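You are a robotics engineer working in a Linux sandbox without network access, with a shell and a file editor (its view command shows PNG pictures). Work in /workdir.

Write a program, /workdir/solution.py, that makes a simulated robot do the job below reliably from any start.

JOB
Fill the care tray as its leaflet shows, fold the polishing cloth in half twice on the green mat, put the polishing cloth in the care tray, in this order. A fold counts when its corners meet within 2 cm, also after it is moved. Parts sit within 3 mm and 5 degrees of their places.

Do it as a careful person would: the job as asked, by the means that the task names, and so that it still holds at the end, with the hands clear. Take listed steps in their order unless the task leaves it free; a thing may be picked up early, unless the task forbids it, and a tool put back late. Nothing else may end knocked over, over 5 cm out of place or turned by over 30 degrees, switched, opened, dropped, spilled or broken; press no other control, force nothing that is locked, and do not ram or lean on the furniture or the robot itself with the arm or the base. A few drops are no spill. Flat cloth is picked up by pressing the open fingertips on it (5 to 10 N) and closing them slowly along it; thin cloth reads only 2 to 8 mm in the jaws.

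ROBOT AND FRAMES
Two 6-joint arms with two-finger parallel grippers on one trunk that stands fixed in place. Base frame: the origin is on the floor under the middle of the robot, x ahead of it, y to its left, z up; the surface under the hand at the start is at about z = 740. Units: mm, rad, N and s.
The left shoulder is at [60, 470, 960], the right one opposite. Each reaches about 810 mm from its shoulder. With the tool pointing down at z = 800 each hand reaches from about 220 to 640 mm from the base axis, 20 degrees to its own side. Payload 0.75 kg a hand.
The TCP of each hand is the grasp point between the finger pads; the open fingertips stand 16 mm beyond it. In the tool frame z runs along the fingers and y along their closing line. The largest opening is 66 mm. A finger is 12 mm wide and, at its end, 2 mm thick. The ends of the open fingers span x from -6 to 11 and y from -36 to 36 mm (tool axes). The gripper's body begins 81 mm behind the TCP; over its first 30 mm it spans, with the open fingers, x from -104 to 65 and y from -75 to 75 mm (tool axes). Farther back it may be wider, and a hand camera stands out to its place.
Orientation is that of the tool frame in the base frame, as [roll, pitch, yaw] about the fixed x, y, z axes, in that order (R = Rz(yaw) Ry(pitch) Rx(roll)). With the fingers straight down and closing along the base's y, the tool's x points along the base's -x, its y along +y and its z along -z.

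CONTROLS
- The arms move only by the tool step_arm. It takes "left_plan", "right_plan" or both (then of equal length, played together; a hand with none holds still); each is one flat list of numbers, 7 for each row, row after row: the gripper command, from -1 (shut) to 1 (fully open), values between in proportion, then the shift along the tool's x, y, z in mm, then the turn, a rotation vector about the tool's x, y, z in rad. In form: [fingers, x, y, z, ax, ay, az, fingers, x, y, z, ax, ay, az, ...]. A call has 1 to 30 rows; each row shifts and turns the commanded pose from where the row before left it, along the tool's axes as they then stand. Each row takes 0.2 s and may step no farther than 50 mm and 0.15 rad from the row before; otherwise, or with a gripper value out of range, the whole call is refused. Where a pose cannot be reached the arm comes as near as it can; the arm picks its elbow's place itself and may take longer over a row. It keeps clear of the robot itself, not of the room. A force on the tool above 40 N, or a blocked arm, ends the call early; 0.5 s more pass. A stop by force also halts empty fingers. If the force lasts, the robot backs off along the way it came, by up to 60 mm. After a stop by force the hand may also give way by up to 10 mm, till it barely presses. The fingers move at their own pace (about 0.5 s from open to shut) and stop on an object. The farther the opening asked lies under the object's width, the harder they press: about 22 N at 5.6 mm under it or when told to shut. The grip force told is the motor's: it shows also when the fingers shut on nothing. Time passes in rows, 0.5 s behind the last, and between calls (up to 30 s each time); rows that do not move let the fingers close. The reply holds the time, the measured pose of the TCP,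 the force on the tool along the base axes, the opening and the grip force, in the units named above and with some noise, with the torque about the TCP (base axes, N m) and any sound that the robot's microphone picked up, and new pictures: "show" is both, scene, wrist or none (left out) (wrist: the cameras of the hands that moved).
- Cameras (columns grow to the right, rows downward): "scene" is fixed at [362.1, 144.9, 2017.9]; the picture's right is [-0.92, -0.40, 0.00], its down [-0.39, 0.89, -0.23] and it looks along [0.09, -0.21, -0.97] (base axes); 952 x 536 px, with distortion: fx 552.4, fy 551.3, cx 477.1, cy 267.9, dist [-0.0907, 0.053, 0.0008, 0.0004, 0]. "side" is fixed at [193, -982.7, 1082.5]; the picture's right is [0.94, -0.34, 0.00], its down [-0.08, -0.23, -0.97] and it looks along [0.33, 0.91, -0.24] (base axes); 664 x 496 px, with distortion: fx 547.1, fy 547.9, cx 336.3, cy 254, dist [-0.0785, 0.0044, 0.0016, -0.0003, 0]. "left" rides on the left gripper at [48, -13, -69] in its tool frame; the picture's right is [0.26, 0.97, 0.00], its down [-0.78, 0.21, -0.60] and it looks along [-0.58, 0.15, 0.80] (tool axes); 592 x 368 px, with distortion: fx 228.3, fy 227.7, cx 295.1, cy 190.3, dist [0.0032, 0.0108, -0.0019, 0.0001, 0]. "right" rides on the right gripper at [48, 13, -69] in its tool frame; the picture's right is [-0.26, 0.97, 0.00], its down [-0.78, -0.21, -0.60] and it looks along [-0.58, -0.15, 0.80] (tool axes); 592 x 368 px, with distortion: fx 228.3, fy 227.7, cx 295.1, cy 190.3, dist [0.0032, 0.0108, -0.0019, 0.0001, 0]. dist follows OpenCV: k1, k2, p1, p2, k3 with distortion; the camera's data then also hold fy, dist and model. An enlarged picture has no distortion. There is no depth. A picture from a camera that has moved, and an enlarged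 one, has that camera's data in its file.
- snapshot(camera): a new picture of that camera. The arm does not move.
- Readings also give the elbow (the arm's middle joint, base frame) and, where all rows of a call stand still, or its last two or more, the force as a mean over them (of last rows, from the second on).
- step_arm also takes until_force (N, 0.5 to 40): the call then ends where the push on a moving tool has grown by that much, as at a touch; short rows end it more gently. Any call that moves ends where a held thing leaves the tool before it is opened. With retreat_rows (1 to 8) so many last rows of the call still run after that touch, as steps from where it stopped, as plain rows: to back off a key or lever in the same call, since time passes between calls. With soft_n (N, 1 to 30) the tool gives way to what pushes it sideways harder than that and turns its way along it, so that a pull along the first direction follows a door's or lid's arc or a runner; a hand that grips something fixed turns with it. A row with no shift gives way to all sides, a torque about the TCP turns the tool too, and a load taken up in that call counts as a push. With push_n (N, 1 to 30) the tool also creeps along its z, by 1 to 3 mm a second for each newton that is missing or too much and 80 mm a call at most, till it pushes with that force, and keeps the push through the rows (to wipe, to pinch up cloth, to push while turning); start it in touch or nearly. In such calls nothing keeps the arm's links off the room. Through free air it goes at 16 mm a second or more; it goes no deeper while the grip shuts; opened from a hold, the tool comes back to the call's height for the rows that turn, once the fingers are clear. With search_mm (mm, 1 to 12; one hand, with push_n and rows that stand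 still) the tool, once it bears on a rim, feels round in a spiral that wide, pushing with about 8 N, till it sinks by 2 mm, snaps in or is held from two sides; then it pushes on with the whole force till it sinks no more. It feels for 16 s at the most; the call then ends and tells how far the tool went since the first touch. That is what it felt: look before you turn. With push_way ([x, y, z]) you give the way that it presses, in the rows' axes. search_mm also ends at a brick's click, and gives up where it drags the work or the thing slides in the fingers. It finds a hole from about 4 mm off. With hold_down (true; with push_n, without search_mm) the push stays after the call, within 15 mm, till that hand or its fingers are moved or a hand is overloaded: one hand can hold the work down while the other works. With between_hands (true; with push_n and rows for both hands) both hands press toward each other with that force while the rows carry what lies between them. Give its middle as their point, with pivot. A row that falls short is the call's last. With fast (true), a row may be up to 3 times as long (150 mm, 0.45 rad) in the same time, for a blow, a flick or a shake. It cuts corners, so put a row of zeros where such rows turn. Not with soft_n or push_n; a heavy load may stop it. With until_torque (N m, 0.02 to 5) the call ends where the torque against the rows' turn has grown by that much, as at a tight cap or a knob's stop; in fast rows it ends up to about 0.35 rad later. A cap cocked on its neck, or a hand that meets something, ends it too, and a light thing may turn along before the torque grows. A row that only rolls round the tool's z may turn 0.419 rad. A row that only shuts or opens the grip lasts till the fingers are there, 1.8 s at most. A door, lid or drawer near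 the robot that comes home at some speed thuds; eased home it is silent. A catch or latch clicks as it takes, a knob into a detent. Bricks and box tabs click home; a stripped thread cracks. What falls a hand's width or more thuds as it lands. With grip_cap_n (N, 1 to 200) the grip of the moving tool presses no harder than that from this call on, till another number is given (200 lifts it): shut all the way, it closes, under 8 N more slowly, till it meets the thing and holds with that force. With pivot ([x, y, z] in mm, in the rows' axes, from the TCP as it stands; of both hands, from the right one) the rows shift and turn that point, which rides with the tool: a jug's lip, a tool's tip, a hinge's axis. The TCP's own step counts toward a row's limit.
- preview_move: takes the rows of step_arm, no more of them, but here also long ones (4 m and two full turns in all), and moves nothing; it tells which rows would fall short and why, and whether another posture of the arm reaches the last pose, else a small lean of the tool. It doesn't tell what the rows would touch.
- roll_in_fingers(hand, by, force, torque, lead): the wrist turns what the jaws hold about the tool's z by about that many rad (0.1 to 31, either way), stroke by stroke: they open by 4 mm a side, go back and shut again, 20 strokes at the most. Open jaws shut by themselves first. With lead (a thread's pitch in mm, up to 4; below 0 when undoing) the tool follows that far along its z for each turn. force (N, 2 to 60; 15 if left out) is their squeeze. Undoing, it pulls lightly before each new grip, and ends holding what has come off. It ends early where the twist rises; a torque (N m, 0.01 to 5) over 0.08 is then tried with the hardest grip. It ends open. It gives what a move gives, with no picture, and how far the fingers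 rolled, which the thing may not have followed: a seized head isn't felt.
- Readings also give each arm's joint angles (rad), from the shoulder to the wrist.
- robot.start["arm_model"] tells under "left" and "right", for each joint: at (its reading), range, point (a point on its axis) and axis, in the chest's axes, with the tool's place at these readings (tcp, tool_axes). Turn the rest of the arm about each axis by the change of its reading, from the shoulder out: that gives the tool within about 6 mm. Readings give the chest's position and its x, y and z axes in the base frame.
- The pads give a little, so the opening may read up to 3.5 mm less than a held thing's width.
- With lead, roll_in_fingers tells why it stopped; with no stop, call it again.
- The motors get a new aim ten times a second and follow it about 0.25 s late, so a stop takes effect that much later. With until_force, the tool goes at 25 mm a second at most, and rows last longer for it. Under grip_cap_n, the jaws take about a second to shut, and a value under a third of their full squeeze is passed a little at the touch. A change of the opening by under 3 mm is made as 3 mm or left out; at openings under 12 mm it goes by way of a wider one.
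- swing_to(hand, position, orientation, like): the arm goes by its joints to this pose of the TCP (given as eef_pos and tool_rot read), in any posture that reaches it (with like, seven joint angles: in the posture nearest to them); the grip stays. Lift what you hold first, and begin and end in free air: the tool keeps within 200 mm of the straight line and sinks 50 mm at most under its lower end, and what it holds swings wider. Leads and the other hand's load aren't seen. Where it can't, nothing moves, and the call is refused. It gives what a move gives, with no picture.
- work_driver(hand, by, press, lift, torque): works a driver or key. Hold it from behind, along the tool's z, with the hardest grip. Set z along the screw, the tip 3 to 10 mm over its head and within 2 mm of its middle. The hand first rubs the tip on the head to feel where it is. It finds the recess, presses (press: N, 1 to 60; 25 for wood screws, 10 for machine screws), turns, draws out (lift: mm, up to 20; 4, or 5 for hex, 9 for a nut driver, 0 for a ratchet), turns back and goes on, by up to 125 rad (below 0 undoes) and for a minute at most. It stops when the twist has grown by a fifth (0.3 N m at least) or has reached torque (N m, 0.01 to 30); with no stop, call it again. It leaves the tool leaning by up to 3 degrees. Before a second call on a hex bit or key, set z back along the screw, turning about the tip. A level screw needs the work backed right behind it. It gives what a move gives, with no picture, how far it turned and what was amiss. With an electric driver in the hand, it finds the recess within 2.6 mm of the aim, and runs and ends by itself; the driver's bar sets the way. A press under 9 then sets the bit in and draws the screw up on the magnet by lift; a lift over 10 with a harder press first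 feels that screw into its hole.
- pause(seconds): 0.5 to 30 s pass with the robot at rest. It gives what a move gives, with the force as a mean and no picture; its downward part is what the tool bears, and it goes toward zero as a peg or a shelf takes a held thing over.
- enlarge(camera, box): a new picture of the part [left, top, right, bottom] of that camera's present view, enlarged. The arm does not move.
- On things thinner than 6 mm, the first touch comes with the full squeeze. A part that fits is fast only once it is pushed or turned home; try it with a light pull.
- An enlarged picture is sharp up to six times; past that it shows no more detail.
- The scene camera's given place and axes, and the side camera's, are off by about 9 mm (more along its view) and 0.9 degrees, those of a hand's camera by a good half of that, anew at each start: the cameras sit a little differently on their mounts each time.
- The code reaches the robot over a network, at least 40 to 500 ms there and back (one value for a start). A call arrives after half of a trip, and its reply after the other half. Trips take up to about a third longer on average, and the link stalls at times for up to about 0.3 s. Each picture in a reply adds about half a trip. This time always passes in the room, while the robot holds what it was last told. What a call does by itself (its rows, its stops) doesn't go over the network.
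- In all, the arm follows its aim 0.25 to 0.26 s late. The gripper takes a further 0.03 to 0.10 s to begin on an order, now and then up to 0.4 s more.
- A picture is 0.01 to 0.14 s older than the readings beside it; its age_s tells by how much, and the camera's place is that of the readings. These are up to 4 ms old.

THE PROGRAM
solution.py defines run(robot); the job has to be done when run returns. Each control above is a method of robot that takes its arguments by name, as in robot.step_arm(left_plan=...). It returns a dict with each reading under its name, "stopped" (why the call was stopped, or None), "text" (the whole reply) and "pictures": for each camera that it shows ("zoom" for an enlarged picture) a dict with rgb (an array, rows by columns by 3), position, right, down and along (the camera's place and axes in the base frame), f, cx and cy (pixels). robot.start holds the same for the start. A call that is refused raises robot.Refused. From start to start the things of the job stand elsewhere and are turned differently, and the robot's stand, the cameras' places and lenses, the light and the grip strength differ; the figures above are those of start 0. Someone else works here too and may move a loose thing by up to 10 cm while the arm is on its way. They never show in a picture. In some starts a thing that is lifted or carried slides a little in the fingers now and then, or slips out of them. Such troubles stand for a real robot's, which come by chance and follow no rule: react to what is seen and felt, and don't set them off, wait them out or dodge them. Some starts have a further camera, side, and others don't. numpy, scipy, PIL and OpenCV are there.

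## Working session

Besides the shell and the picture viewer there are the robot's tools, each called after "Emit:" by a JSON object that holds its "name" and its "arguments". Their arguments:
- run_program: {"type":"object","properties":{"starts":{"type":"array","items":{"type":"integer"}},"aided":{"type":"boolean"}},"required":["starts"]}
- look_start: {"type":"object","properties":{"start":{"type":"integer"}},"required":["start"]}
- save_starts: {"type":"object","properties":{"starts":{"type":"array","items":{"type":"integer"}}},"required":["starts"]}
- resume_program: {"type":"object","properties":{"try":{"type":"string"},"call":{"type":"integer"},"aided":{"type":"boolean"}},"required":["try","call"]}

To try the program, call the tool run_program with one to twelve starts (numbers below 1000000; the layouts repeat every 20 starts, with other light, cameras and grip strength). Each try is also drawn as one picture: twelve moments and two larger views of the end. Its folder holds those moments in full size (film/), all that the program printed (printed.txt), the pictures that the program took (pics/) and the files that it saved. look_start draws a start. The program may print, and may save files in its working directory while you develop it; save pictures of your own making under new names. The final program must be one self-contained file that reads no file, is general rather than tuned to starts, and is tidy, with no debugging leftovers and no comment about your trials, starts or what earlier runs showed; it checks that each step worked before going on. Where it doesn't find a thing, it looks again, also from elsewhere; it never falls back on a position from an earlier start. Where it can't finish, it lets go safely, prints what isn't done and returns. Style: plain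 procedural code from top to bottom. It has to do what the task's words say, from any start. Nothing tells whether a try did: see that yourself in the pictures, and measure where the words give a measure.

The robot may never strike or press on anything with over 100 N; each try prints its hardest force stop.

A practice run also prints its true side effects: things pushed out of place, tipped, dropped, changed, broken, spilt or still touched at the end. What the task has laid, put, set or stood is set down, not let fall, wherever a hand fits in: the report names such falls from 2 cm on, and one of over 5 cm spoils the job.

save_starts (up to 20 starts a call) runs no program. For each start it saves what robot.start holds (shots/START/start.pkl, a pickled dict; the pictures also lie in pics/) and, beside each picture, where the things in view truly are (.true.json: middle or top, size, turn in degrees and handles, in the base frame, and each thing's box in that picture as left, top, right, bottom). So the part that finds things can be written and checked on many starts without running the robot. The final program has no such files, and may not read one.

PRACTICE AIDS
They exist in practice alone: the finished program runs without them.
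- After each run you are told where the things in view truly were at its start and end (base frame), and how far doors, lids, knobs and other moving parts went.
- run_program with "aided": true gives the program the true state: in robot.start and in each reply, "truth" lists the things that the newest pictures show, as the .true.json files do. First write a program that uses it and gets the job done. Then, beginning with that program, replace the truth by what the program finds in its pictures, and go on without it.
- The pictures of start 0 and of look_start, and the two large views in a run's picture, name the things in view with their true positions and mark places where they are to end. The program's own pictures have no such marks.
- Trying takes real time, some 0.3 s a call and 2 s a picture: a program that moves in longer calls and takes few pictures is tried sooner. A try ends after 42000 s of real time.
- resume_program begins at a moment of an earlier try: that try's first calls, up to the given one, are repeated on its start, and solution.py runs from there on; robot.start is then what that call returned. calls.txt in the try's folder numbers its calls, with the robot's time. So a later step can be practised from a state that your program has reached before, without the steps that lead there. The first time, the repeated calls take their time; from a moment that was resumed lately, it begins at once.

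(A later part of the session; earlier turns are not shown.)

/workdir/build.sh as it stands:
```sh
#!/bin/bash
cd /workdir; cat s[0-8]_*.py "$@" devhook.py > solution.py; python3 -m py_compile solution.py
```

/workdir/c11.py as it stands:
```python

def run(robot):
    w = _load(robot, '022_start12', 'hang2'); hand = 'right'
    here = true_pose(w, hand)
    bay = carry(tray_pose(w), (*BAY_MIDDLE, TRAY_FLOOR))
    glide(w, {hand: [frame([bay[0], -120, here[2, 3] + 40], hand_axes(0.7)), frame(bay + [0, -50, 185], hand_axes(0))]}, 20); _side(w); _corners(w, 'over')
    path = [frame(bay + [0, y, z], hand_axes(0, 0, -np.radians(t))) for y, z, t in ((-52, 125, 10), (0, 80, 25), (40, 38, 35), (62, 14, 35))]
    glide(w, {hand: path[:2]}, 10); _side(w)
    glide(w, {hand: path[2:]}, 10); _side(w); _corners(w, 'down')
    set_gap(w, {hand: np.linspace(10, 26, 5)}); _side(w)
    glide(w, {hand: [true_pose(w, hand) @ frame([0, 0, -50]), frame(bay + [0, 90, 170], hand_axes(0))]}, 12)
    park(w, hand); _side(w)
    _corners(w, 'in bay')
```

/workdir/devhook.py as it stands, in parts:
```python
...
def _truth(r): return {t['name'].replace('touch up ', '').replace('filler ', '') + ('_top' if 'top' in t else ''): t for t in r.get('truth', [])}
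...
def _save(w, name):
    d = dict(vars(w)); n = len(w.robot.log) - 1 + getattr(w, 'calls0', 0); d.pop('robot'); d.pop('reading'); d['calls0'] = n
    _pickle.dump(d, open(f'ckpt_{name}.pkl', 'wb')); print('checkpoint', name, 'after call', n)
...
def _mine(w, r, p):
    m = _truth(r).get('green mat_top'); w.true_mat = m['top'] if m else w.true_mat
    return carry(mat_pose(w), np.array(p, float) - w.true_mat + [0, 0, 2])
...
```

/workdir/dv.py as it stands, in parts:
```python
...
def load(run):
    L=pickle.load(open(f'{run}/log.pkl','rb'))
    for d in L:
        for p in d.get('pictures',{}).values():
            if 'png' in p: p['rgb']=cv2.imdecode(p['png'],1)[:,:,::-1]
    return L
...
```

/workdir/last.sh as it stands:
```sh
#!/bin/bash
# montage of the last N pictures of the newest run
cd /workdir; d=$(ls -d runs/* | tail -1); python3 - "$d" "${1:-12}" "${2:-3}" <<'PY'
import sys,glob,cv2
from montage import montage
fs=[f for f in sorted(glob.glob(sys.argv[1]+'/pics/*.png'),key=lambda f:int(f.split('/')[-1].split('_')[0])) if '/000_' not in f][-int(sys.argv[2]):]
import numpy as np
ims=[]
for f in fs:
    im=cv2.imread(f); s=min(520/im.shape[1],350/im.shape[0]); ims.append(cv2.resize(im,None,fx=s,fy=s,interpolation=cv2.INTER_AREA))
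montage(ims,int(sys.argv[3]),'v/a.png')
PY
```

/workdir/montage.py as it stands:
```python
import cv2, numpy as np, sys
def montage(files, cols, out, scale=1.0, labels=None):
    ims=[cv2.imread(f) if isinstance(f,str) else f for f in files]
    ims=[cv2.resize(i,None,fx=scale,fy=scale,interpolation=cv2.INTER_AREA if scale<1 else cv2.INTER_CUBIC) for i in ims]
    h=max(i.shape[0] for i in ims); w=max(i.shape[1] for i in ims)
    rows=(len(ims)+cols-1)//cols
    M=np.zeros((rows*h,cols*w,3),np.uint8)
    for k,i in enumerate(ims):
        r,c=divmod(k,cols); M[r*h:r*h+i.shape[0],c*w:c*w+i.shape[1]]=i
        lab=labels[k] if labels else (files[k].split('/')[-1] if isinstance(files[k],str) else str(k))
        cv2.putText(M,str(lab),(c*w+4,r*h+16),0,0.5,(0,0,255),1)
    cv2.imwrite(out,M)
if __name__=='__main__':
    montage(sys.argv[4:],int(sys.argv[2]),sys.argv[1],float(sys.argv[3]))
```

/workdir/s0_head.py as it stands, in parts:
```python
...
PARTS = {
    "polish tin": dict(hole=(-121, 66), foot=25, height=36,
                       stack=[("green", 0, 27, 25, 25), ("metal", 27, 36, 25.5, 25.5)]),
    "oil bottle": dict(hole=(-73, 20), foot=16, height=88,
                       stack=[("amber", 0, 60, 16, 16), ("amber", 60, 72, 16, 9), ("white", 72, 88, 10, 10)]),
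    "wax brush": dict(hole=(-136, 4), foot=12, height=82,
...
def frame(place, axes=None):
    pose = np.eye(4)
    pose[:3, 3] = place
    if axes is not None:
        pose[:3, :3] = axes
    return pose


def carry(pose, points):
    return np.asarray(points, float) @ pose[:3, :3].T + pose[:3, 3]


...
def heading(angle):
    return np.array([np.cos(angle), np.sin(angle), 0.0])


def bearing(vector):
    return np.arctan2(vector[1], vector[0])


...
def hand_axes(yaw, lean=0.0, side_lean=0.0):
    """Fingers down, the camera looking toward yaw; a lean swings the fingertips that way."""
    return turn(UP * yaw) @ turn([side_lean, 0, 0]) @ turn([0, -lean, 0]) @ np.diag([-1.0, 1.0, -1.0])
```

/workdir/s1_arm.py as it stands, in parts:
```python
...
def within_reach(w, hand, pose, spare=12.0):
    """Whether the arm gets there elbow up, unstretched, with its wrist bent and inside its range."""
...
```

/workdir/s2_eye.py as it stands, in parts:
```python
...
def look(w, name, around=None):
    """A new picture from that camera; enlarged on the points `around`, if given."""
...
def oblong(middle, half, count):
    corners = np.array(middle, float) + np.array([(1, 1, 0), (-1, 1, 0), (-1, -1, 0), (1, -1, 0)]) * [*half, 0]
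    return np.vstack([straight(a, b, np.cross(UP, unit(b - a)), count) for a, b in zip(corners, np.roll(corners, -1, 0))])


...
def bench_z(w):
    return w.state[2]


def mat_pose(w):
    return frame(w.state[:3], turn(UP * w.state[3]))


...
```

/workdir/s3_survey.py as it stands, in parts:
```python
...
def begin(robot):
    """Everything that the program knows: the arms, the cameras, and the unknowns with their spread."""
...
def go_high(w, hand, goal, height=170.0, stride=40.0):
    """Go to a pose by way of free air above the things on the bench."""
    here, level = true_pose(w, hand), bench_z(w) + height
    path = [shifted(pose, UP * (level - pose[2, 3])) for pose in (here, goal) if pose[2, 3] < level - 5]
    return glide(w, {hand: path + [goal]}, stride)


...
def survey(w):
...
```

Emit:
{"name": "resume_program", "arguments": {"try": "022_start12", "call": 100, "aided": true}}

```text
start 12: the program ran to its end; ended at 243 s after 14 calls; force stops 0; side effects: none; picture: runs/023_start12/film.png
truly, at the start (base frame, mm): polish tin middle [421.0, 244.0, 758.0], turned 155.0 degrees; oil bottle middle [331.0, 229.0, 784.0], turned -67.0 degrees; wax brush middle [479.0, 377.0, 781.0], turned -111.0 degrees; beech touch up pen middle [500.0, 220.0, 792.0], turned -90.0 degrees; white touch up pen middle [500.0, 300.0, 792.0], turned -90.0 degrees; beech filler stick middle [665.0, 277.0, 770.0], turned -81.0 degrees; white filler stick middle [698.0, 192.0, 770.0], turned -148.0 degrees; polishing cloth middle [475.0, -19.0, 744.0], its own corners [[323.0, 108.0, 743.0], [340.0, -169.0, 743.0], [626.0, -137.0, 743.0], [611.0, 118.0, 743.0]], 94% lying open; green mat top [470.0, -15.0, 742.0], turned -90.0 degrees; care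 tray top [526.0, -320.0, 744.0], turned -90.0 degrees; care tray middle [470.0, -320.0, 755.0], turned -90.0 degrees; small drawer box middle [570.0, 580.0, 762.0], turned -90.0 degrees
truly, at the end (base frame, mm): polish tin middle [421.0, 244.0, 758.0], turned 155.0 degrees; oil bottle middle [331.0, 229.0, 784.0], turned -67.0 degrees; wax brush middle [479.0, 377.0, 781.0], turned -111.0 degrees; beech touch up pen middle [500.0, 220.0, 792.0], turned -90.0 degrees; white touch up pen middle [500.0, 300.0, 792.0], turned -90.0 degrees; beech filler stick middle [665.0, 277.0, 770.0], turned -81.0 degrees; white filler stick middle [698.0, 192.0, 770.0], turned -148.0 degrees; polishing cloth middle [515.0, -290.0, 749.0], its own corners [[572.0, -360.0, 745.0], [568.0, -369.0, 749.0], [578.0, -366.0, 748.0], [572.0, -364.0, 746.0]], 24% lying open; green mat top [470.0, -15.0, 742.0], turned -90.0 degrees; care tray top [527.0, -319.0, 744.0], turned -90.0 degrees; riser side middle [365.0, -630.0, 780.0], turned 90.0 degrees; riser divider middle [435.0, -630.0, 780.0], turned 90.0 degrees; riser side middle [505.0, -630.0, 780.0], turned 90.0 degrees; care tray middle [471.0, -319.0, 755.0], turned -90.0 degrees; small drawer box middle [570.0, 580.0, 762.0], turned -90.0 degrees
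over [[570, -365, 809], [572, -396, 817], [573, -391, 813], [571, -373, 815]] hull [[453, -419], [585, -406], [594, -375], [467, -350]] 955.0 0.09
down [[574, -366, 745], [570, -375, 749], [580, -372, 748], [575, -370, 746]] hull [[436, -348], [580, -372], [591, -247], [468, -231]] 780.0 0.22
in bay [[575, -366, 745], [571, -375, 749], [581, -372, 748], [575, -370, 746]] hull [[435, -348], [581, -372], [598, -246], [458, -225]] 766.0 0.24
cpu 0.8
```

```bash
cd /workdir && ./last.sh 8 4
```

```text
(no output)
```

View /workdir/v/a.png

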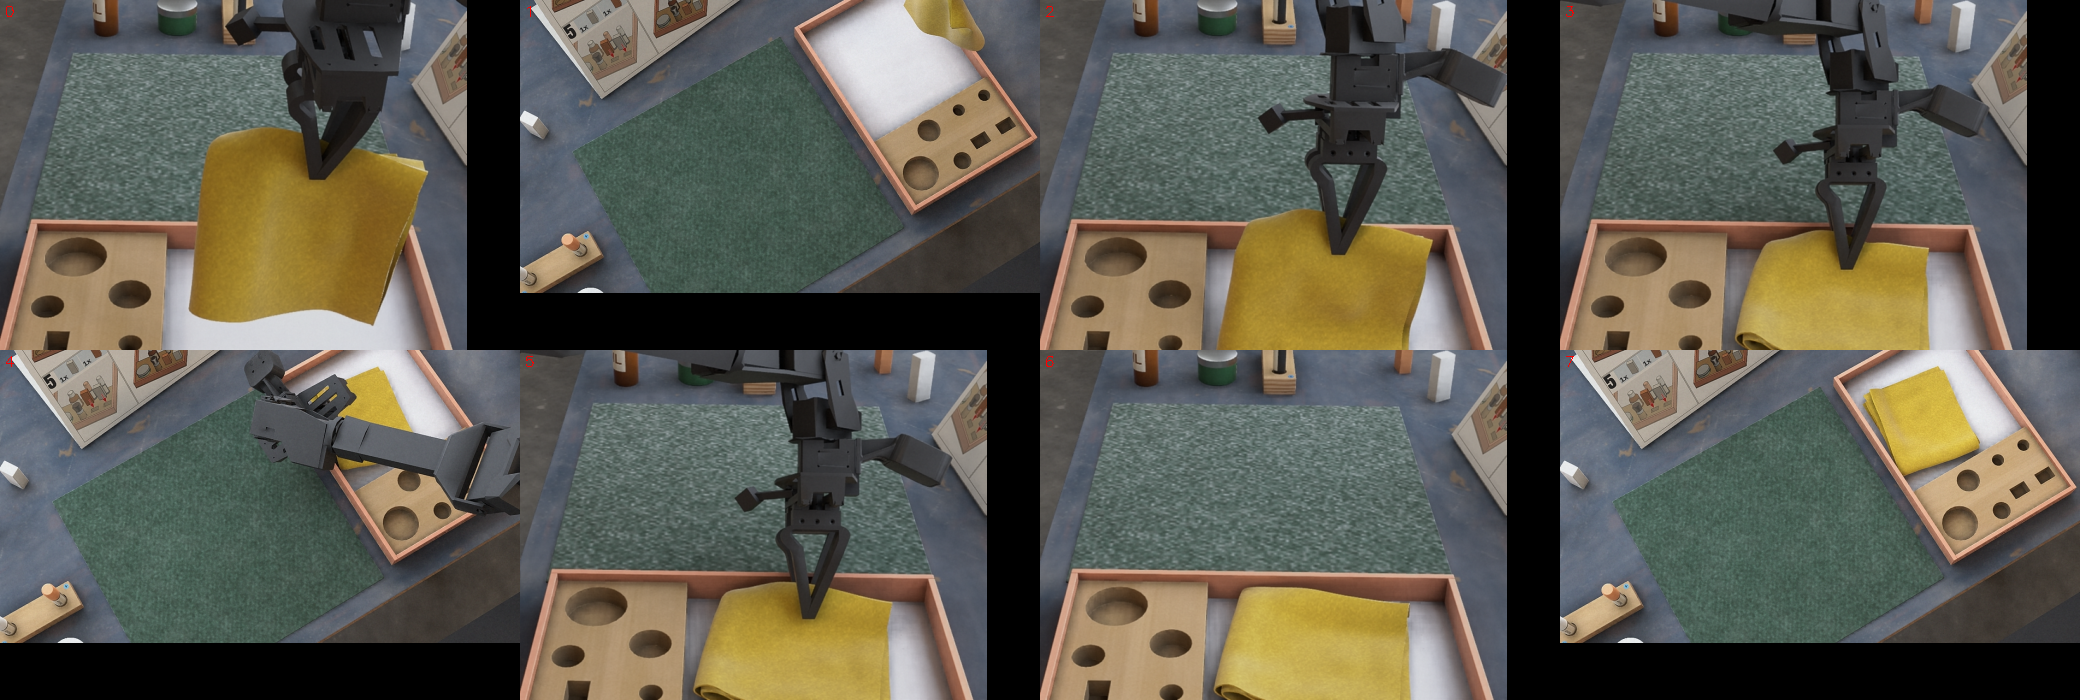

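```bash
cd /workdir
python3 - <<'E'
import json,glob,pickle,numpy as np
np.set_printoptions(precision=0,suppress=True,linewidth=200)
for s in range(20):
    st=pickle.load(open(f'shots/{s}/start.pkl','rb')); T={}
    for f in glob.glob(f'shots/{s}/pics/*.true.json'):
        for t in json.load(open(f))['things']: T[t['name']+('_top' if 'top' in t else '')]=t
    m=np.array(T['green mat_top']['top']); C=np.array(T['polishing cloth']['own_corners'])-m
    cam=st['pictures']['scene']
    print(s,m[:2],C[:,:2].ravel(),np.linalg.norm(C-np.roll(C,-1,0),axis=1),T['polishing cloth']['top_z'],'cam',np.array(cam['position']),round(cam['f']),cam['rgb'].shape[:2])
E
cat > t3.py <<'E'

def run(robot):
    w = begin(robot); w.sidepic = robot.start['pictures'].get('side')
    survey(w)
    print('mat', w.state[:3], 'tray', w.state[4:6])
    _save(w, 'survey')
    look(w, 'scene', carry(mat_pose(w), oblong((0, 0, 0), (190, 195), 2)[:, 0]))
    look(w, 'scene', carry(mat_pose(w), oblong((20, 340, 40), (250, 190), 2)[:, 0]))
    r = w.reading; T = _truth(r)
    for name in PARTS:
        if name not in T: print('unseen', name); continue
        p = _mine(w, r, T[name]['centre']) if 'green mat_top' in T or hasattr(w, 'true_mat') else np.array(T[name]['centre'], float)
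        yaw = bearing(p - w.arms['left'].shoulder)
        for lean in (0, 10, 20, 30, 40):
            pose = frame([*(p - 30 * heading(yaw))[:2], bench_z(w) + 125], hand_axes(yaw, np.radians(lean)))
            if within_reach(w, 'left', pose): break
        go_high(w, 'left', pose, 125)
        look(w, 'left', [(*(p[:2] + d), bench_z(w) + z) for d in ((45, 45), (-45, 45), (45, -45), (-45, -45)) for z in (0, 96)])
    _save(w, 'looked')
E
./build.sh t3.py
```

```text
0 [ 520. -115.] [-140.  129. -122. -148.  163. -116.  148.  139.] [278. 287. 255. 288.] 767.0 cam [ 362.  145. 2018.] 552 (536, 952)
1 [470. -65.] [-140.  163. -122. -114.  163.  -82.  148.  173.] [278. 287. 255. 288.] 767.0 cam [ -99.  349. 2254.] 652 (536, 952)
2 [470. -15.] [-149.  108. -117. -168.  166. -121.  138.  133.] [278. 287. 256. 288.] 767.0 cam [ 131.  102. 1978.] 585 (536, 952)
3 [470.  35.] [-131.  150. -139. -128.  148. -122.  157.  133.] [278. 287. 255. 289.] 767.0 cam [ 231. -201. 1809.] 471 (536, 952)
4 [470. -15.] [-136.  133. -135. -145.  152. -130.  152.  126.] [278. 287. 256. 288.] 767.0 cam [ 148. -133. 1796.] 490 (536, 952)
5 [420. -15.] [-137.  148. -140. -129.  146. -119.  151.  137.] [277. 286. 256. 288.] 767.0 cam [ 252.  217. 1834.] 454 (536, 952)
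6 [470. -15.] [-159.  144. -144. -134.  142. -105.  130.  151.] [278. 287. 256. 289.] 767.0 cam [ 225.  202. 1988.] 547 (536, 952)
7 [420.  35.] [-154.  134. -121. -141.  162.  -93.  133.  161.] [277. 287. 256. 288.] 767.0 cam [  -9.   11. 1771.] 521 (536, 952)
8 [470.  85.] [-143.  129. -121. -148.  164. -112.  145.  143.] [278. 287. 256. 288.] 767.0 cam [ 207. -238. 1785.] 532 (536, 952)
9 [470. -15.] [-155.  100. -119. -176.  163. -125.  132.  129.] [278. 287. 256. 288.] 767.0 cam [ 176. -173. 1830.] 602 (536, 952)
10 [470.  35.] [-132.  161. -131. -117.  155. -102.  156.  153.] [278. 286. 255. 288.] 767.0 cam [ 150.  -50. 1842.] 640 (536, 952)
11 [470. -15.] [-150.  115. -138. -162.  147. -136.  138.  119.] [277. 286. 255. 288.] 767.0 cam [ 101.   32. 1962.] 584 (536, 952)
12 [470. -15.] [-147.  123. -130. -154.  156. -122.  141.  133.] [278. 288. 255. 288.] 767.0 cam [ 150.   94. 1979.] 548 (536, 952)
13 [520. -15.] [-145.  111. -126. -166.  159. -133.  144.  123.] [278. 287. 256. 289.] 767.0 cam [ 225.  152. 1988.] 618 (536, 952)
14 [470.  35.] [-138.  155. -119. -122.  166.  -89.  151.  167.] [278. 287. 256. 289.] 767.0 cam [ 298.  -19. 1853.] 545 (536, 952)
15 [520.  35.] [-156.  163. -133. -114.  151.  -76.  131.  179.] [278. 287. 256. 287.] 767.0 cam [ 669.  -72. 1829.] 440 (536, 952)
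16 [470. -15.] [-160.  109. -114. -165.  166. -104.  125.  149.] [278. 287. 256. 288.] 767.0 cam [ 133. -309. 2148.] 652 (536, 952)
17 [470. -15.] [-163.  125. -143. -151.  142. -117.  125.  138.] [277. 287. 256. 288.] 767.0 cam [ 201. -143. 1825.] 619 (536, 952)
18 [470. -15.] [-165.  137. -124. -138.  157.  -82.  121.  172.] [278. 287. 257. 288.] 767.0 cam [  93.  192. 2160.] 652 (536, 952)
19 [470. -15.] [-140.  122. -129. -156.  157. -131.  149.  125.] [278. 287. 256. 289.] 767.0 cam [ 214. -132. 1939.] 571 (536, 952)
```

Emit:
{"name": "run_program", "arguments": {"starts": [1,3,4,5,7,8,13,15,16,18], "aided": true}}

```text
start 1: the program ran to its end; ended at 117 s after 66 calls; force stops 0; side effects: none; picture: runs/024_start1/film.png
truly, at the start (base frame, mm): polish tin middle [390.0, 226.0, 758.0], turned -56.0 degrees; oil bottle middle [627.0, 172.0, 784.0], turned 140.0 degrees; wax brush middle [643.0, 236.0, 781.0], turned -105.0 degrees; beech touch up pen middle [500.0, 170.0, 792.0], turned -90.0 degrees; white touch up pen middle [500.0, 250.0, 792.0], turned -90.0 degrees; beech filler stick middle [301.0, 187.0, 770.0], turned 121.0 degrees; white filler stick middle [412.0, 150.0, 770.0], turned -106.0 degrees; polishing cloth middle [482.0, -29.0, 744.0], its own corners [[330.0, 98.0, 743.0], [348.0, -179.0, 743.0], [633.0, -147.0, 743.0], [618.0, 108.0, 743.0]], 94% lying open; green mat top [470.0, -65.0, 742.0], turned -90.0 degrees; care tray top [526.0, -370.0, 744.0], turned -90.0 degrees; small drawer box middle [570.0, 530.0, 762.0], turned -90.0 degrees
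truly, at the end (base frame, mm): polish tin middle [390.0, 226.0, 758.0], turned -56.0 degrees; oil bottle middle [627.0, 172.0, 784.0], turned 140.0 degrees; wax brush middle [643.0, 236.0, 781.0], turned -105.0 degrees; beech touch up pen middle [500.0, 170.0, 792.0], turned -90.0 degrees; white touch up pen middle [500.0, 250.0, 792.0], turned -90.0 degrees; beech filler stick middle [301.0, 187.0, 770.0], turned 121.0 degrees; white filler stick middle [412.0, 150.0, 770.0], turned -106.0 degrees; polishing cloth middle [482.0, -29.0, 744.0], its own corners [[330.0, 98.0, 743.0], [348.0, -179.0, 743.0], [633.0, -147.0, 743.0], [618.0, 108.0, 743.0]], 94% lying open; green mat top [470.0, -65.0, 742.0], turned -90.0 degrees; care tray top [526.0, -370.0, 744.0], turned -90.0 degrees; riser side middle [365.0, -680.0, 780.0], turned 90.0 degrees; riser divider middle [435.0, -680.0, 780.0], turned 90.0 degrees; riser side middle [505.0, -680.0, 780.0], turned 90.0 degrees; care tray middle [470.0, -370.0, 755.0], turned -90.0 degrees; small drawer box middle [570.0, 530.0, 762.0], turned -90.0 degrees
mat [473.01 -65.41 739.52] tray [ 472.5  -370.87]
checkpoint survey after call 50
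checkpoint looked after call 66
cpu 3.6

start 3: the program ran to its end; ended at 129 s after 66 calls; force stops 0; side effects: none; picture: runs/024_start3/film.png
truly, at the start (base frame, mm): polish tin middle [368.0, 330.0, 758.0], turned -145.0 degrees; oil bottle middle [591.0, 291.0, 784.0], turned 178.0 degrees; wax brush middle [396.0, 414.0, 781.0], turned 82.0 degrees; beech touch up pen middle [500.0, 270.0, 792.0], turned -90.0 degrees; white touch up pen middle [500.0, 350.0, 792.0], turned -90.0 degrees; beech filler stick middle [425.0, 257.0, 770.0], turned -60.0 degrees; white filler stick middle [314.0, 255.0, 770.0], turned 44.0 degrees; polishing cloth middle [479.0, 44.0, 744.0], its own corners [[339.0, 185.0, 743.0], [331.0, -93.0, 743.0], [618.0, -87.0, 743.0], [627.0, 168.0, 743.0]], 94% lying open; green mat top [470.0, 35.0, 742.0], turned -90.0 degrees; care tray top [526.0, -270.0, 744.0], turned -90.0 degrees; care tray middle [470.0, -270.0, 755.0], turned -90.0 degrees
truly, at the end (base frame, mm): polish tin middle [368.0, 330.0, 758.0], turned -145.0 degrees; oil bottle middle [591.0, 291.0, 784.0], turned 178.0 degrees; wax brush middle [396.0, 414.0, 781.0], turned 82.0 degrees; beech touch up pen middle [500.0, 270.0, 792.0], turned -90.0 degrees; white touch up pen middle [500.0, 350.0, 792.0], turned -90.0 degrees; beech filler stick middle [425.0, 257.0, 770.0], turned -60.0 degrees; white filler stick middle [314.0, 255.0, 770.0], turned 44.0 degrees; polishing cloth middle [479.0, 44.0, 744.0], its own corners [[339.0, 185.0, 743.0], [331.0, -93.0, 743.0], [618.0, -87.0, 743.0], [627.0, 168.0, 743.0]], 94% lying open; green mat top [470.0, 35.0, 742.0], turned -90.0 degrees; care tray top [526.0, -270.0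, 744.0], turned -90.0 degrees; riser side middle [365.0, -580.0, 780.0], turned 90.0 degrees; riser divider middle [435.0, -580.0, 780.0], turned 90.0 degrees; riser side middle [505.0, -580.0, 780.0], turned 90.0 degrees; care tray middle [470.0, -270.0, 755.0], turned -90.0 degrees
mat [466.28  34.52 739.24] tray [ 463.84 -271.4 ]
checkpoint survey after call 50
checkpoint looked after call 66
cpu 3.8

start 4: the program ran to its end; ended at 134 s after 66 calls; force stops 0; side effects: none; picture: runs/024_start4/film.png
truly, at the start (base frame, mm): polish tin middle [411.0, 281.0, 758.0], turned -16.0 degrees; oil bottle middle [305.0, 205.0, 784.0], turned 141.0 degrees; wax brush middle [626.0, 303.0, 781.0], turned -102.0 degrees; beech touch up pen middle [500.0, 220.0, 792.0], turned -90.0 degrees; white touch up pen middle [500.0, 300.0, 792.0], turned -90.0 degrees; beech filler stick middle [534.0, 290.0, 770.0], turned -53.0 degrees; white filler stick middle [345.0, 358.0, 770.0], turned 68.0 degrees; polishing cloth middle [478.0, -18.0, 744.0], its own corners [[334.0, 118.0, 743.0], [335.0, -160.0, 743.0], [622.0, -145.0, 743.0], [622.0, 111.0, 743.0]], 94% lying open; green mat top [470.0, -15.0, 742.0], turned -90.0 degrees; care tray top [526.0, -320.0, 744.0], turned -90.0 degrees; care tray middle [470.0, -320.0, 755.0], turned -90.0 degrees; small drawer box middle [570.0, 580.0, 762.0], turned -90.0 degrees
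truly, at the end (base frame, mm): polish tin middle [411.0, 281.0, 758.0], turned -16.0 degrees; oil bottle middle [305.0, 205.0, 784.0], turned 141.0 degrees; wax brush middle [626.0, 303.0, 781.0], turned -102.0 degrees; beech touch up pen middle [500.0, 220.0, 792.0], turned -90.0 degrees; white touch up pen middle [500.0, 300.0, 792.0], turned -90.0 degrees; beech filler stick middle [534.0, 290.0, 770.0], turned -53.0 degrees; white filler stick middle [345.0, 358.0, 770.0], turned 68.0 degrees; polishing cloth middle [478.0, -18.0, 744.0], its own corners [[334.0, 118.0, 743.0], [335.0, -160.0, 743.0], [622.0, -145.0, 743.0], [622.0, 111.0, 743.0]], 94% lying open; green mat top [470.0, -15.0, 742.0], turned -90.0 degrees; care tray top [526.0, -320.0, 744.0], turned -90.0 degrees; riser side middle [365.0, -630.0, 780.0], turned 90.0 degrees; riser divider middle [435.0, -630.0, 780.0], turned 90.0 degrees; riser side middle [505.0, -630.0, 780.0], turned 90.0 degrees; small drawer box middle [570.0, 580.0, 762.0], turned -90.0 degrees; care tray middle [470.0, -320.0, 755.0], turned -90.0 degrees
mat [464.78 -13.55 738.11] tray [ 464.8  -319.67]
checkpoint survey after call 50
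checkpoint looked after call 66
cpu 3.6

start 5: the program ran to its end; ended at 110 s after 66 calls; force stops 0; side effects: none; picture: runs/024_start5/film.png
truly, at the start (base frame, mm): polish tin middle [612.0, 318.0, 758.0], turned -7.0 degrees; oil bottle middle [294.0, 393.0, 784.0], turned -30.0 degrees; wax brush middle [376.0, 255.0, 781.0], turned -67.0 degrees; beech touch up pen middle [450.0, 220.0, 792.0], turned -90.0 degrees; white touch up pen middle [450.0, 300.0, 792.0], turned -90.0 degrees; beech filler stick middle [528.0, 281.0, 770.0], turned -44.0 degrees; white filler stick middle [427.0, 367.0, 770.0], turned -178.0 degrees; polishing cloth middle [425.0, -5.0, 744.0], its own corners [[283.0, 133.0, 743.0], [280.0, -144.0, 743.0], [566.0, -134.0, 743.0], [571.0, 122.0, 743.0]], 93% lying open; green mat top [420.0, -15.0, 742.0], turned -90.0 degrees; care tray top [476.0, -320.0, 744.0], turned -90.0 degrees; care tray middle [420.0, -320.0, 755.0], turned -90.0 degrees
truly, at the end (base frame, mm): polish tin middle [612.0, 318.0, 758.0], turned -7.0 degrees; oil bottle middle [294.0, 393.0, 784.0], turned -30.0 degrees; wax brush middle [376.0, 255.0, 781.0], turned -67.0 degrees; beech touch up pen middle [450.0, 220.0, 792.0], turned -90.0 degrees; white touch up pen middle [450.0, 300.0, 792.0], turned -90.0 degrees; beech filler stick middle [528.0, 281.0, 770.0], turned -44.0 degrees; white filler stick middle [427.0, 367.0, 770.0], turned -178.0 degrees; polishing cloth middle [425.0, -5.0, 744.0], its own corners [[283.0, 133.0, 743.0], [280.0, -144.0, 743.0], [566.0, -134.0, 743.0], [571.0, 122.0, 743.0]], 93% lying open; green mat top [420.0, -15.0, 742.0], turned -90.0 degrees; care tray top [476.0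, -320.0, 744.0], turned -90.0 degrees; riser side middle [315.0, -630.0, 780.0], turned 90.0 degrees; riser divider middle [385.0, -630.0, 780.0], turned 90.0 degrees; small drawer box middle [520.0, 580.0, 762.0], turned -90.0 degrees; riser side middle [455.0, -630.0, 780.0], turned 90.0 degrees; care tray middle [420.0, -320.0, 755.0], turned -90.0 degrees; small drawer box middle [710.0, 580.0, 762.0], turned -90.0 degrees
mat [422.75 -11.96 739.81] tray [ 423.92 -317.24]
checkpoint survey after call 50
checkpoint looked after call 66
cpu 3.7

start 7: the program ran to its end; ended at 133 s after 66 calls; force stops 0; side effects: none; picture: runs/024_start7/film.png
truly, at the start (base frame, mm): polish tin middle [297.0, 352.0, 758.0], turned -122.0 degrees; oil bottle middle [494.0, 353.0, 784.0], turned -66.0 degrees; wax brush middle [673.0, 273.0, 781.0], turned -173.0 degrees; beech touch up pen middle [450.0, 270.0, 792.0], turned -90.0 degrees; white touch up pen middle [450.0, 350.0, 792.0], turned -90.0 degrees; beech filler stick middle [375.0, 408.0, 770.0], turned 78.0 degrees; white filler stick middle [295.0, 229.0, 770.0], turned 102.0 degrees; polishing cloth middle [425.0, 51.0, 744.0], its own corners [[266.0, 169.0, 743.0], [299.0, -106.0, 743.0], [582.0, -58.0, 743.0], [553.0, 196.0, 743.0]], 94% lying open; green mat top [420.0, 35.0, 742.0], turned -90.0 degrees; care tray top [476.0, -270.0, 744.0], turned -90.0 degrees; care tray middle [420.0, -270.0, 755.0], turned -90.0 degrees
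truly, at the end (base frame, mm): polish tin middle [297.0, 352.0, 758.0], turned -122.0 degrees; oil bottle middle [494.0, 353.0, 784.0], turned -66.0 degrees; wax brush middle [673.0, 273.0, 781.0], turned -173.0 degrees; beech touch up pen middle [450.0, 270.0, 792.0], turned -90.0 degrees; white touch up pen middle [450.0, 350.0, 792.0], turned -90.0 degrees; beech filler stick middle [375.0, 408.0, 770.0], turned 78.0 degrees; white filler stick middle [295.0, 229.0, 770.0], turned 102.0 degrees; polishing cloth middle [425.0, 51.0, 744.0], its own corners [[266.0, 169.0, 743.0], [299.0, -106.0, 743.0], [582.0, -58.0, 743.0], [553.0, 196.0, 743.0]], 94% lying open; green mat top [420.0, 35.0, 742.0], turned -90.0 degrees; care tray top [476.0, -270.0, 744.0], turned -90.0 degrees; riser side middle [315.0, -580.0, 780.0], turned 90.0 degrees; riser divider middle [385.0, -580.0, 780.0], turned 90.0 degrees; riser side middle [455.0, -580.0, 780.0], turned 90.0 degrees; care tray middle [420.0, -270.0, 755.0], turned -90.0 degrees; riser back middle [615.0, -660.0, 780.0], turned -90.0 degrees
mat [425.43  33.82 739.37] tray [ 422.83 -271.87]
checkpoint survey after call 50
checkpoint looked after call 66
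cpu 3.7

start 8: the program ran to its end; ended at 126 s after 66 calls; force stops 0; side effects: none; picture: runs/024_start8/film.png
truly, at the start (base frame, mm): polish tin middle [384.0, 371.0, 758.0], turned 94.0 degrees; oil bottle middle [541.0, 319.0, 784.0], turned -16.0 degrees; wax brush middle [461.0, 475.0, 781.0], turned 172.0 degrees; beech touch up pen middle [500.0, 320.0, 792.0], turned -90.0 degrees; white touch up pen middle [500.0, 400.0, 792.0], turned -90.0 degrees; beech filler stick middle [667.0, 292.0, 770.0], turned 77.0 degrees; white filler stick middle [645.0, 460.0, 770.0], turned -85.0 degrees; polishing cloth middle [481.0, 89.0, 744.0], its own corners [[327.0, 214.0, 743.0], [349.0, -63.0, 743.0], [634.0, -27.0, 743.0], [615.0, 228.0, 743.0]], 94% lying open; green mat top [470.0, 85.0, 742.0], turned -90.0 degrees; care tray top [526.0, -220.0, 744.0], turned -90.0 degrees; care tray middle [470.0, -220.0, 755.0], turned -90.0 degrees
truly, at the end (base frame, mm): polish tin middle [384.0, 371.0, 758.0], turned 94.0 degrees; oil bottle middle [541.0, 319.0, 784.0], turned -16.0 degrees; wax brush middle [461.0, 475.0, 781.0], turned 172.0 degrees; beech touch up pen middle [500.0, 320.0, 792.0], turned -90.0 degrees; white touch up pen middle [500.0, 400.0, 792.0], turned -90.0 degrees; beech filler stick middle [667.0, 292.0, 770.0], turned 77.0 degrees; white filler stick middle [645.0, 460.0, 770.0], turned -85.0 degrees; polishing cloth middle [481.0, 89.0, 744.0], its own corners [[327.0, 214.0, 743.0], [349.0, -63.0, 743.0], [634.0, -27.0, 743.0], [615.0, 228.0, 743.0]], 94% lying open; green mat top [470.0, 85.0, 742.0], turned -90.0 degrees; care tray top [526.0, -220.0, 744.0], turned -90.0 degrees; small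 drawer box middle [570.0, 680.0, 762.0], turned -90.0 degrees; riser side middle [365.0, -530.0, 780.0], turned 90.0 degrees; small drawer box middle [760.0, 680.0, 762.0], turned -90.0 degrees; riser divider middle [435.0, -530.0, 780.0], turned 90.0 degrees; riser side middle [505.0, -530.0, 780.0], turned 90.0 degrees; care kit leaflet middle [812.0, 162.0, 873.0], turned -94.0 degrees
mat [473.21  87.82 739.61] tray [ 474.7  -218.14]
checkpoint survey after call 50
checkpoint looked after call 66
cpu 3.7

start 13: the program ran to its end; ended at 143 s after 66 calls; force stops 0; side effects: none; picture: runs/024_start13/film.png
truly, at the start (base frame, mm): polish tin middle [644.0, 268.0, 758.0], turned -165.0 degrees; oil bottle middle [691.0, 182.0, 784.0], turned -3.0 degrees; wax brush middle [467.0, 283.0, 781.0], turned -112.0 degrees; beech touch up pen middle [550.0, 220.0, 792.0], turned -90.0 degrees; white touch up pen middle [550.0, 300.0, 792.0], turned -90.0 degrees; beech filler stick middle [400.0, 352.0, 770.0], turned -49.0 degrees; white filler stick middle [613.0, 350.0, 770.0], turned -53.0 degrees; polishing cloth middle [528.0, -30.0, 744.0], its own corners [[375.0, 96.0, 743.0], [394.0, -181.0, 743.0], [679.0, -148.0, 743.0], [664.0, 108.0, 743.0]], 94% lying open; green mat top [520.0, -15.0, 742.0], turned -90.0 degrees; care tray top [576.0, -320.0, 744.0], turned -90.0 degrees; care tray middle [520.0, -320.0, 755.0], turned -90.0 degrees
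truly, at the end (base frame, mm): polish tin middle [644.0, 268.0, 758.0], turned -165.0 degrees; oil bottle middle [691.0, 182.0, 784.0], turned -3.0 degrees; wax brush middle [467.0, 283.0, 781.0], turned -112.0 degrees; beech touch up pen middle [550.0, 220.0, 792.0], turned -90.0 degrees; white touch up pen middle [550.0, 300.0, 792.0], turned -90.0 degrees; beech filler stick middle [400.0, 352.0, 770.0], turned -49.0 degrees; white filler stick middle [613.0, 350.0, 770.0], turned -53.0 degrees; polishing cloth middle [528.0, -30.0, 744.0], its own corners [[375.0, 96.0, 743.0], [394.0, -181.0, 743.0], [679.0, -148.0, 743.0], [664.0, 108.0, 743.0]], 94% lying open; green mat top [520.0, -15.0, 742.0], turned -90.0 degrees; care tray top [576.0, -320.0, 744.0], turned -90.0 degrees; small drawer box middle [620.0, 580.0, 762.0], turned -90.0 degrees; riser side middle [415.0, -630.0, 780.0], turned 90.0 degrees; riser divider middle [485.0, -630.0, 780.0], turned 90.0 degrees; small drawer box middle [810.0, 580.0, 762.0], turned -90.0 degrees; riser side middle [555.0, -630.0, 780.0], turned 90.0 degrees; care kit leaflet middle [855.0, 42.0, 873.0], turned -81.0 degrees
mat [523.24 -15.42 739.05] tray [ 523.19 -320.79]
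checkpoint survey after call 50
checkpoint looked after call 66
cpu 3.7

start 15: the program ran to its end; ended at 121 s after 66 calls; force stops 0; side effects: none; picture: runs/024_start15/film.png
truly, at the start (base frame, mm): polish tin middle [390.0, 294.0, 758.0], turned 108.0 degrees; oil bottle middle [647.0, 421.0, 784.0], turned -108.0 degrees; wax brush middle [400.0, 411.0, 781.0], turned 1.0 degrees; beech touch up pen middle [550.0, 270.0, 792.0], turned -90.0 degrees; white touch up pen middle [550.0, 350.0, 792.0], turned -90.0 degrees; beech filler stick middle [559.0, 443.0, 770.0], turned -35.0 degrees; white filler stick middle [465.0, 431.0, 770.0], turned -3.0 degrees; polishing cloth middle [518.0, 74.0, 744.0], its own corners [[364.0, 198.0, 743.0], [387.0, -79.0, 743.0], [671.0, -41.0, 743.0], [651.0, 214.0, 743.0]], 94% lying open; green mat top [520.0, 35.0, 742.0], turned -90.0 degrees; care tray top [576.0, -270.0, 744.0], turned -90.0 degrees; care tray middle [520.0, -270.0, 755.0], turned -90.0 degrees
truly, at the end (base frame, mm): polish tin middle [390.0, 294.0, 758.0], turned 108.0 degrees; oil bottle middle [647.0, 421.0, 784.0], turned -108.0 degrees; wax brush middle [400.0, 411.0, 781.0], turned 1.0 degrees; beech touch up pen middle [550.0, 270.0, 792.0], turned -90.0 degrees; white touch up pen middle [550.0, 350.0, 792.0], turned -90.0 degrees; beech filler stick middle [559.0, 443.0, 770.0], turned -35.0 degrees; white filler stick middle [465.0, 431.0, 770.0], turned -3.0 degrees; polishing cloth middle [518.0, 74.0, 744.0], its own corners [[364.0, 198.0, 743.0], [387.0, -79.0, 743.0], [671.0, -41.0, 743.0], [651.0, 214.0, 743.0]], 94% lying open; green mat top [520.0, 35.0, 742.0], turned -90.0 degrees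; care tray top [576.0, -270.0, 744.0], turned -90.0 degrees; riser side middle [415.0, -580.0, 780.0], turned 90.0 degrees; small drawer box middle [620.0, 630.0, 762.0], turned -90.0 degrees; riser divider middle [485.0, -580.0, 780.0], turned 90.0 degrees; riser side middle [555.0, -580.0, 780.0], turned 90.0 degrees; small drawer box middle [810.0, 630.0, 762.0], turned -90.0 degrees
mat [521.24  36.04 739.97] tray [ 521.53 -269.48]
checkpoint survey after call 50
checkpoint looked after call 66
cpu 3.7

start 16: the program ran to its end; ended at 109 s after 66 calls; force stops 0; side effects: none; picture: runs/024_start16/film.png
truly, at the start (base frame, mm): polish tin middle [367.0, 373.0, 758.0], turned 59.0 degrees; oil bottle middle [636.0, 326.0, 784.0], turned 17.0 degrees; wax brush middle [593.0, 218.0, 781.0], turned -108.0 degrees; beech touch up pen middle [500.0, 220.0, 792.0], turned -90.0 degrees; white touch up pen middle [500.0, 300.0, 792.0], turned -90.0 degrees; beech filler stick middle [320.0, 290.0, 770.0], turned 153.0 degrees; white filler stick middle [435.0, 240.0, 770.0], turned 122.0 degrees; polishing cloth middle [474.0, -17.0, 744.0], its own corners [[310.0, 94.0, 743.0], [356.0, -180.0, 743.0], [636.0, -119.0, 743.0], [595.0, 134.0, 743.0]], 94% lying open; green mat top [470.0, -15.0, 742.0], turned -90.0 degrees; care tray top [526.0, -320.0, 744.0], turned -90.0 degrees; care tray middle [470.0, -320.0, 755.0], turned -90.0 degrees
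truly, at the end (base frame, mm): polish tin middle [367.0, 373.0, 758.0], turned 59.0 degrees; oil bottle middle [636.0, 326.0, 784.0], turned 17.0 degrees; wax brush middle [593.0, 218.0, 781.0], turned -108.0 degrees; beech touch up pen middle [500.0, 220.0, 792.0], turned -90.0 degrees; white touch up pen middle [500.0, 300.0, 792.0], turned -90.0 degrees; beech filler stick middle [320.0, 290.0, 770.0], turned 153.0 degrees; white filler stick middle [435.0, 240.0, 770.0], turned 122.0 degrees; polishing cloth middle [474.0, -17.0, 744.0], its own corners [[310.0, 94.0, 743.0], [356.0, -180.0, 743.0], [636.0, -119.0, 743.0], [595.0, 134.0, 743.0]], 94% lying open; green mat top [470.0, -15.0, 742.0], turned -90.0 degrees; care tray top [526.0, -320.0, 744.0], turned -90.0 degrees; riser side middle [365.0, -630.0, 780.0], turned 90.0 degrees; riser divider middle [435.0, -630.0, 780.0], turned 90.0 degrees; riser side middle [505.0, -630.0, 780.0], turned 90.0 degrees; small drawer box middle [570.0, 580.0, 762.0], turned -90.0 degrees; care tray middle [470.0, -320.0, 755.0], turned -90.0 degrees
mat [470.33 -14.51 739.17] tray [ 470.01 -320.63]
checkpoint survey after call 50
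checkpoint looked after call 66
cpu 3.6

start 18: the program ran to its end; ended at 109 s after 66 calls; force stops 0; side effects: none; picture: runs/024_start18/film.png
truly, at the start (base frame, mm): polish tin middle [388.0, 251.0, 758.0], turned -76.0 degrees; oil bottle middle [570.0, 280.0, 784.0], turned 42.0 degrees; wax brush middle [352.0, 337.0, 781.0], turned -122.0 degrees; beech touch up pen middle [500.0, 220.0, 792.0], turned -90.0 degrees; white touch up pen middle [500.0, 300.0, 792.0], turned -90.0 degrees; beech filler stick middle [466.0, 256.0, 770.0], turned 161.0 degrees; white filler stick middle [566.0, 382.0, 770.0], turned -94.0 degrees; polishing cloth middle [467.0, 8.0, 744.0], its own corners [[305.0, 122.0, 743.0], [346.0, -153.0, 743.0], [627.0, -97.0, 743.0], [591.0, 157.0, 743.0]], 94% lying open; green mat top [470.0, -15.0, 742.0], turned -90.0 degrees; care tray top [526.0, -320.0, 744.0], turned -90.0 degrees; care tray middle [470.0, -320.0, 755.0], turned -90.0 degrees
truly, at the end (base frame, mm): polish tin middle [388.0, 251.0, 758.0], turned -76.0 degrees; oil bottle middle [570.0, 280.0, 784.0], turned 42.0 degrees; wax brush middle [352.0, 337.0, 781.0], turned -122.0 degrees; beech touch up pen middle [500.0, 220.0, 792.0], turned -90.0 degrees; white touch up pen middle [500.0, 300.0, 792.0], turned -90.0 degrees; beech filler stick middle [466.0, 256.0, 770.0], turned 161.0 degrees; white filler stick middle [566.0, 382.0, 770.0], turned -94.0 degrees; polishing cloth middle [467.0, 8.0, 744.0], its own corners [[305.0, 122.0, 743.0], [346.0, -153.0, 743.0], [627.0, -97.0, 743.0], [591.0, 157.0, 743.0]], 94% lying open; green mat top [470.0, -15.0, 742.0], turned -90.0 degrees; care tray top [526.0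, -320.0, 744.0], turned -90.0 degrees; small drawer box middle [570.0, 580.0, 762.0], turned -90.0 degrees; riser side middle [365.0, -630.0, 780.0], turned 90.0 degrees; riser divider middle [435.0, -630.0, 780.0], turned 90.0 degrees; small drawer box middle [760.0, 580.0, 762.0], turned -90.0 degrees; riser side middle [505.0, -630.0, 780.0], turned 90.0 degrees; care tray middle [470.0, -320.0, 755.0], turned -90.0 degrees
mat [470.63  -9.15 740.14] tray [ 474.46 -314.55]
checkpoint survey after call 50
checkpoint looked after call 66
cpu 3.6
```

```bash
cd /workdir
python3 - <<'E'
import pickle,cv2,glob
from montage import montage
ims=[]
for s in (1,3,4,5,7,8,13,15,16,18):
    L=pickle.load(open(f'runs/024_start{s}/log.pkl','rb'))
    im=cv2.imdecode(L[52][2]['pictures']['zoom']['png'],1); ims.append(cv2.resize(im,None,fx=.55,fy=.55,interpolation=cv2.INTER_AREA))
montage(ims,3,'v/a.png')
ims=[]
for s in (1,4,8,18):
    L=pickle.load(open(f'runs/024_start{s}/log.pkl','rb'))
    for k in range(54,67,2):
        im=cv2.imdecode(L[k][2]['pictures']['zoom']['png'],1); ims.append(cv2.resize(im,None,fx=.5,fy=.5,interpolation=cv2.INTER_AREA))
montage(ims,7,'v/b.png')
E
```

```text
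(no output)
```

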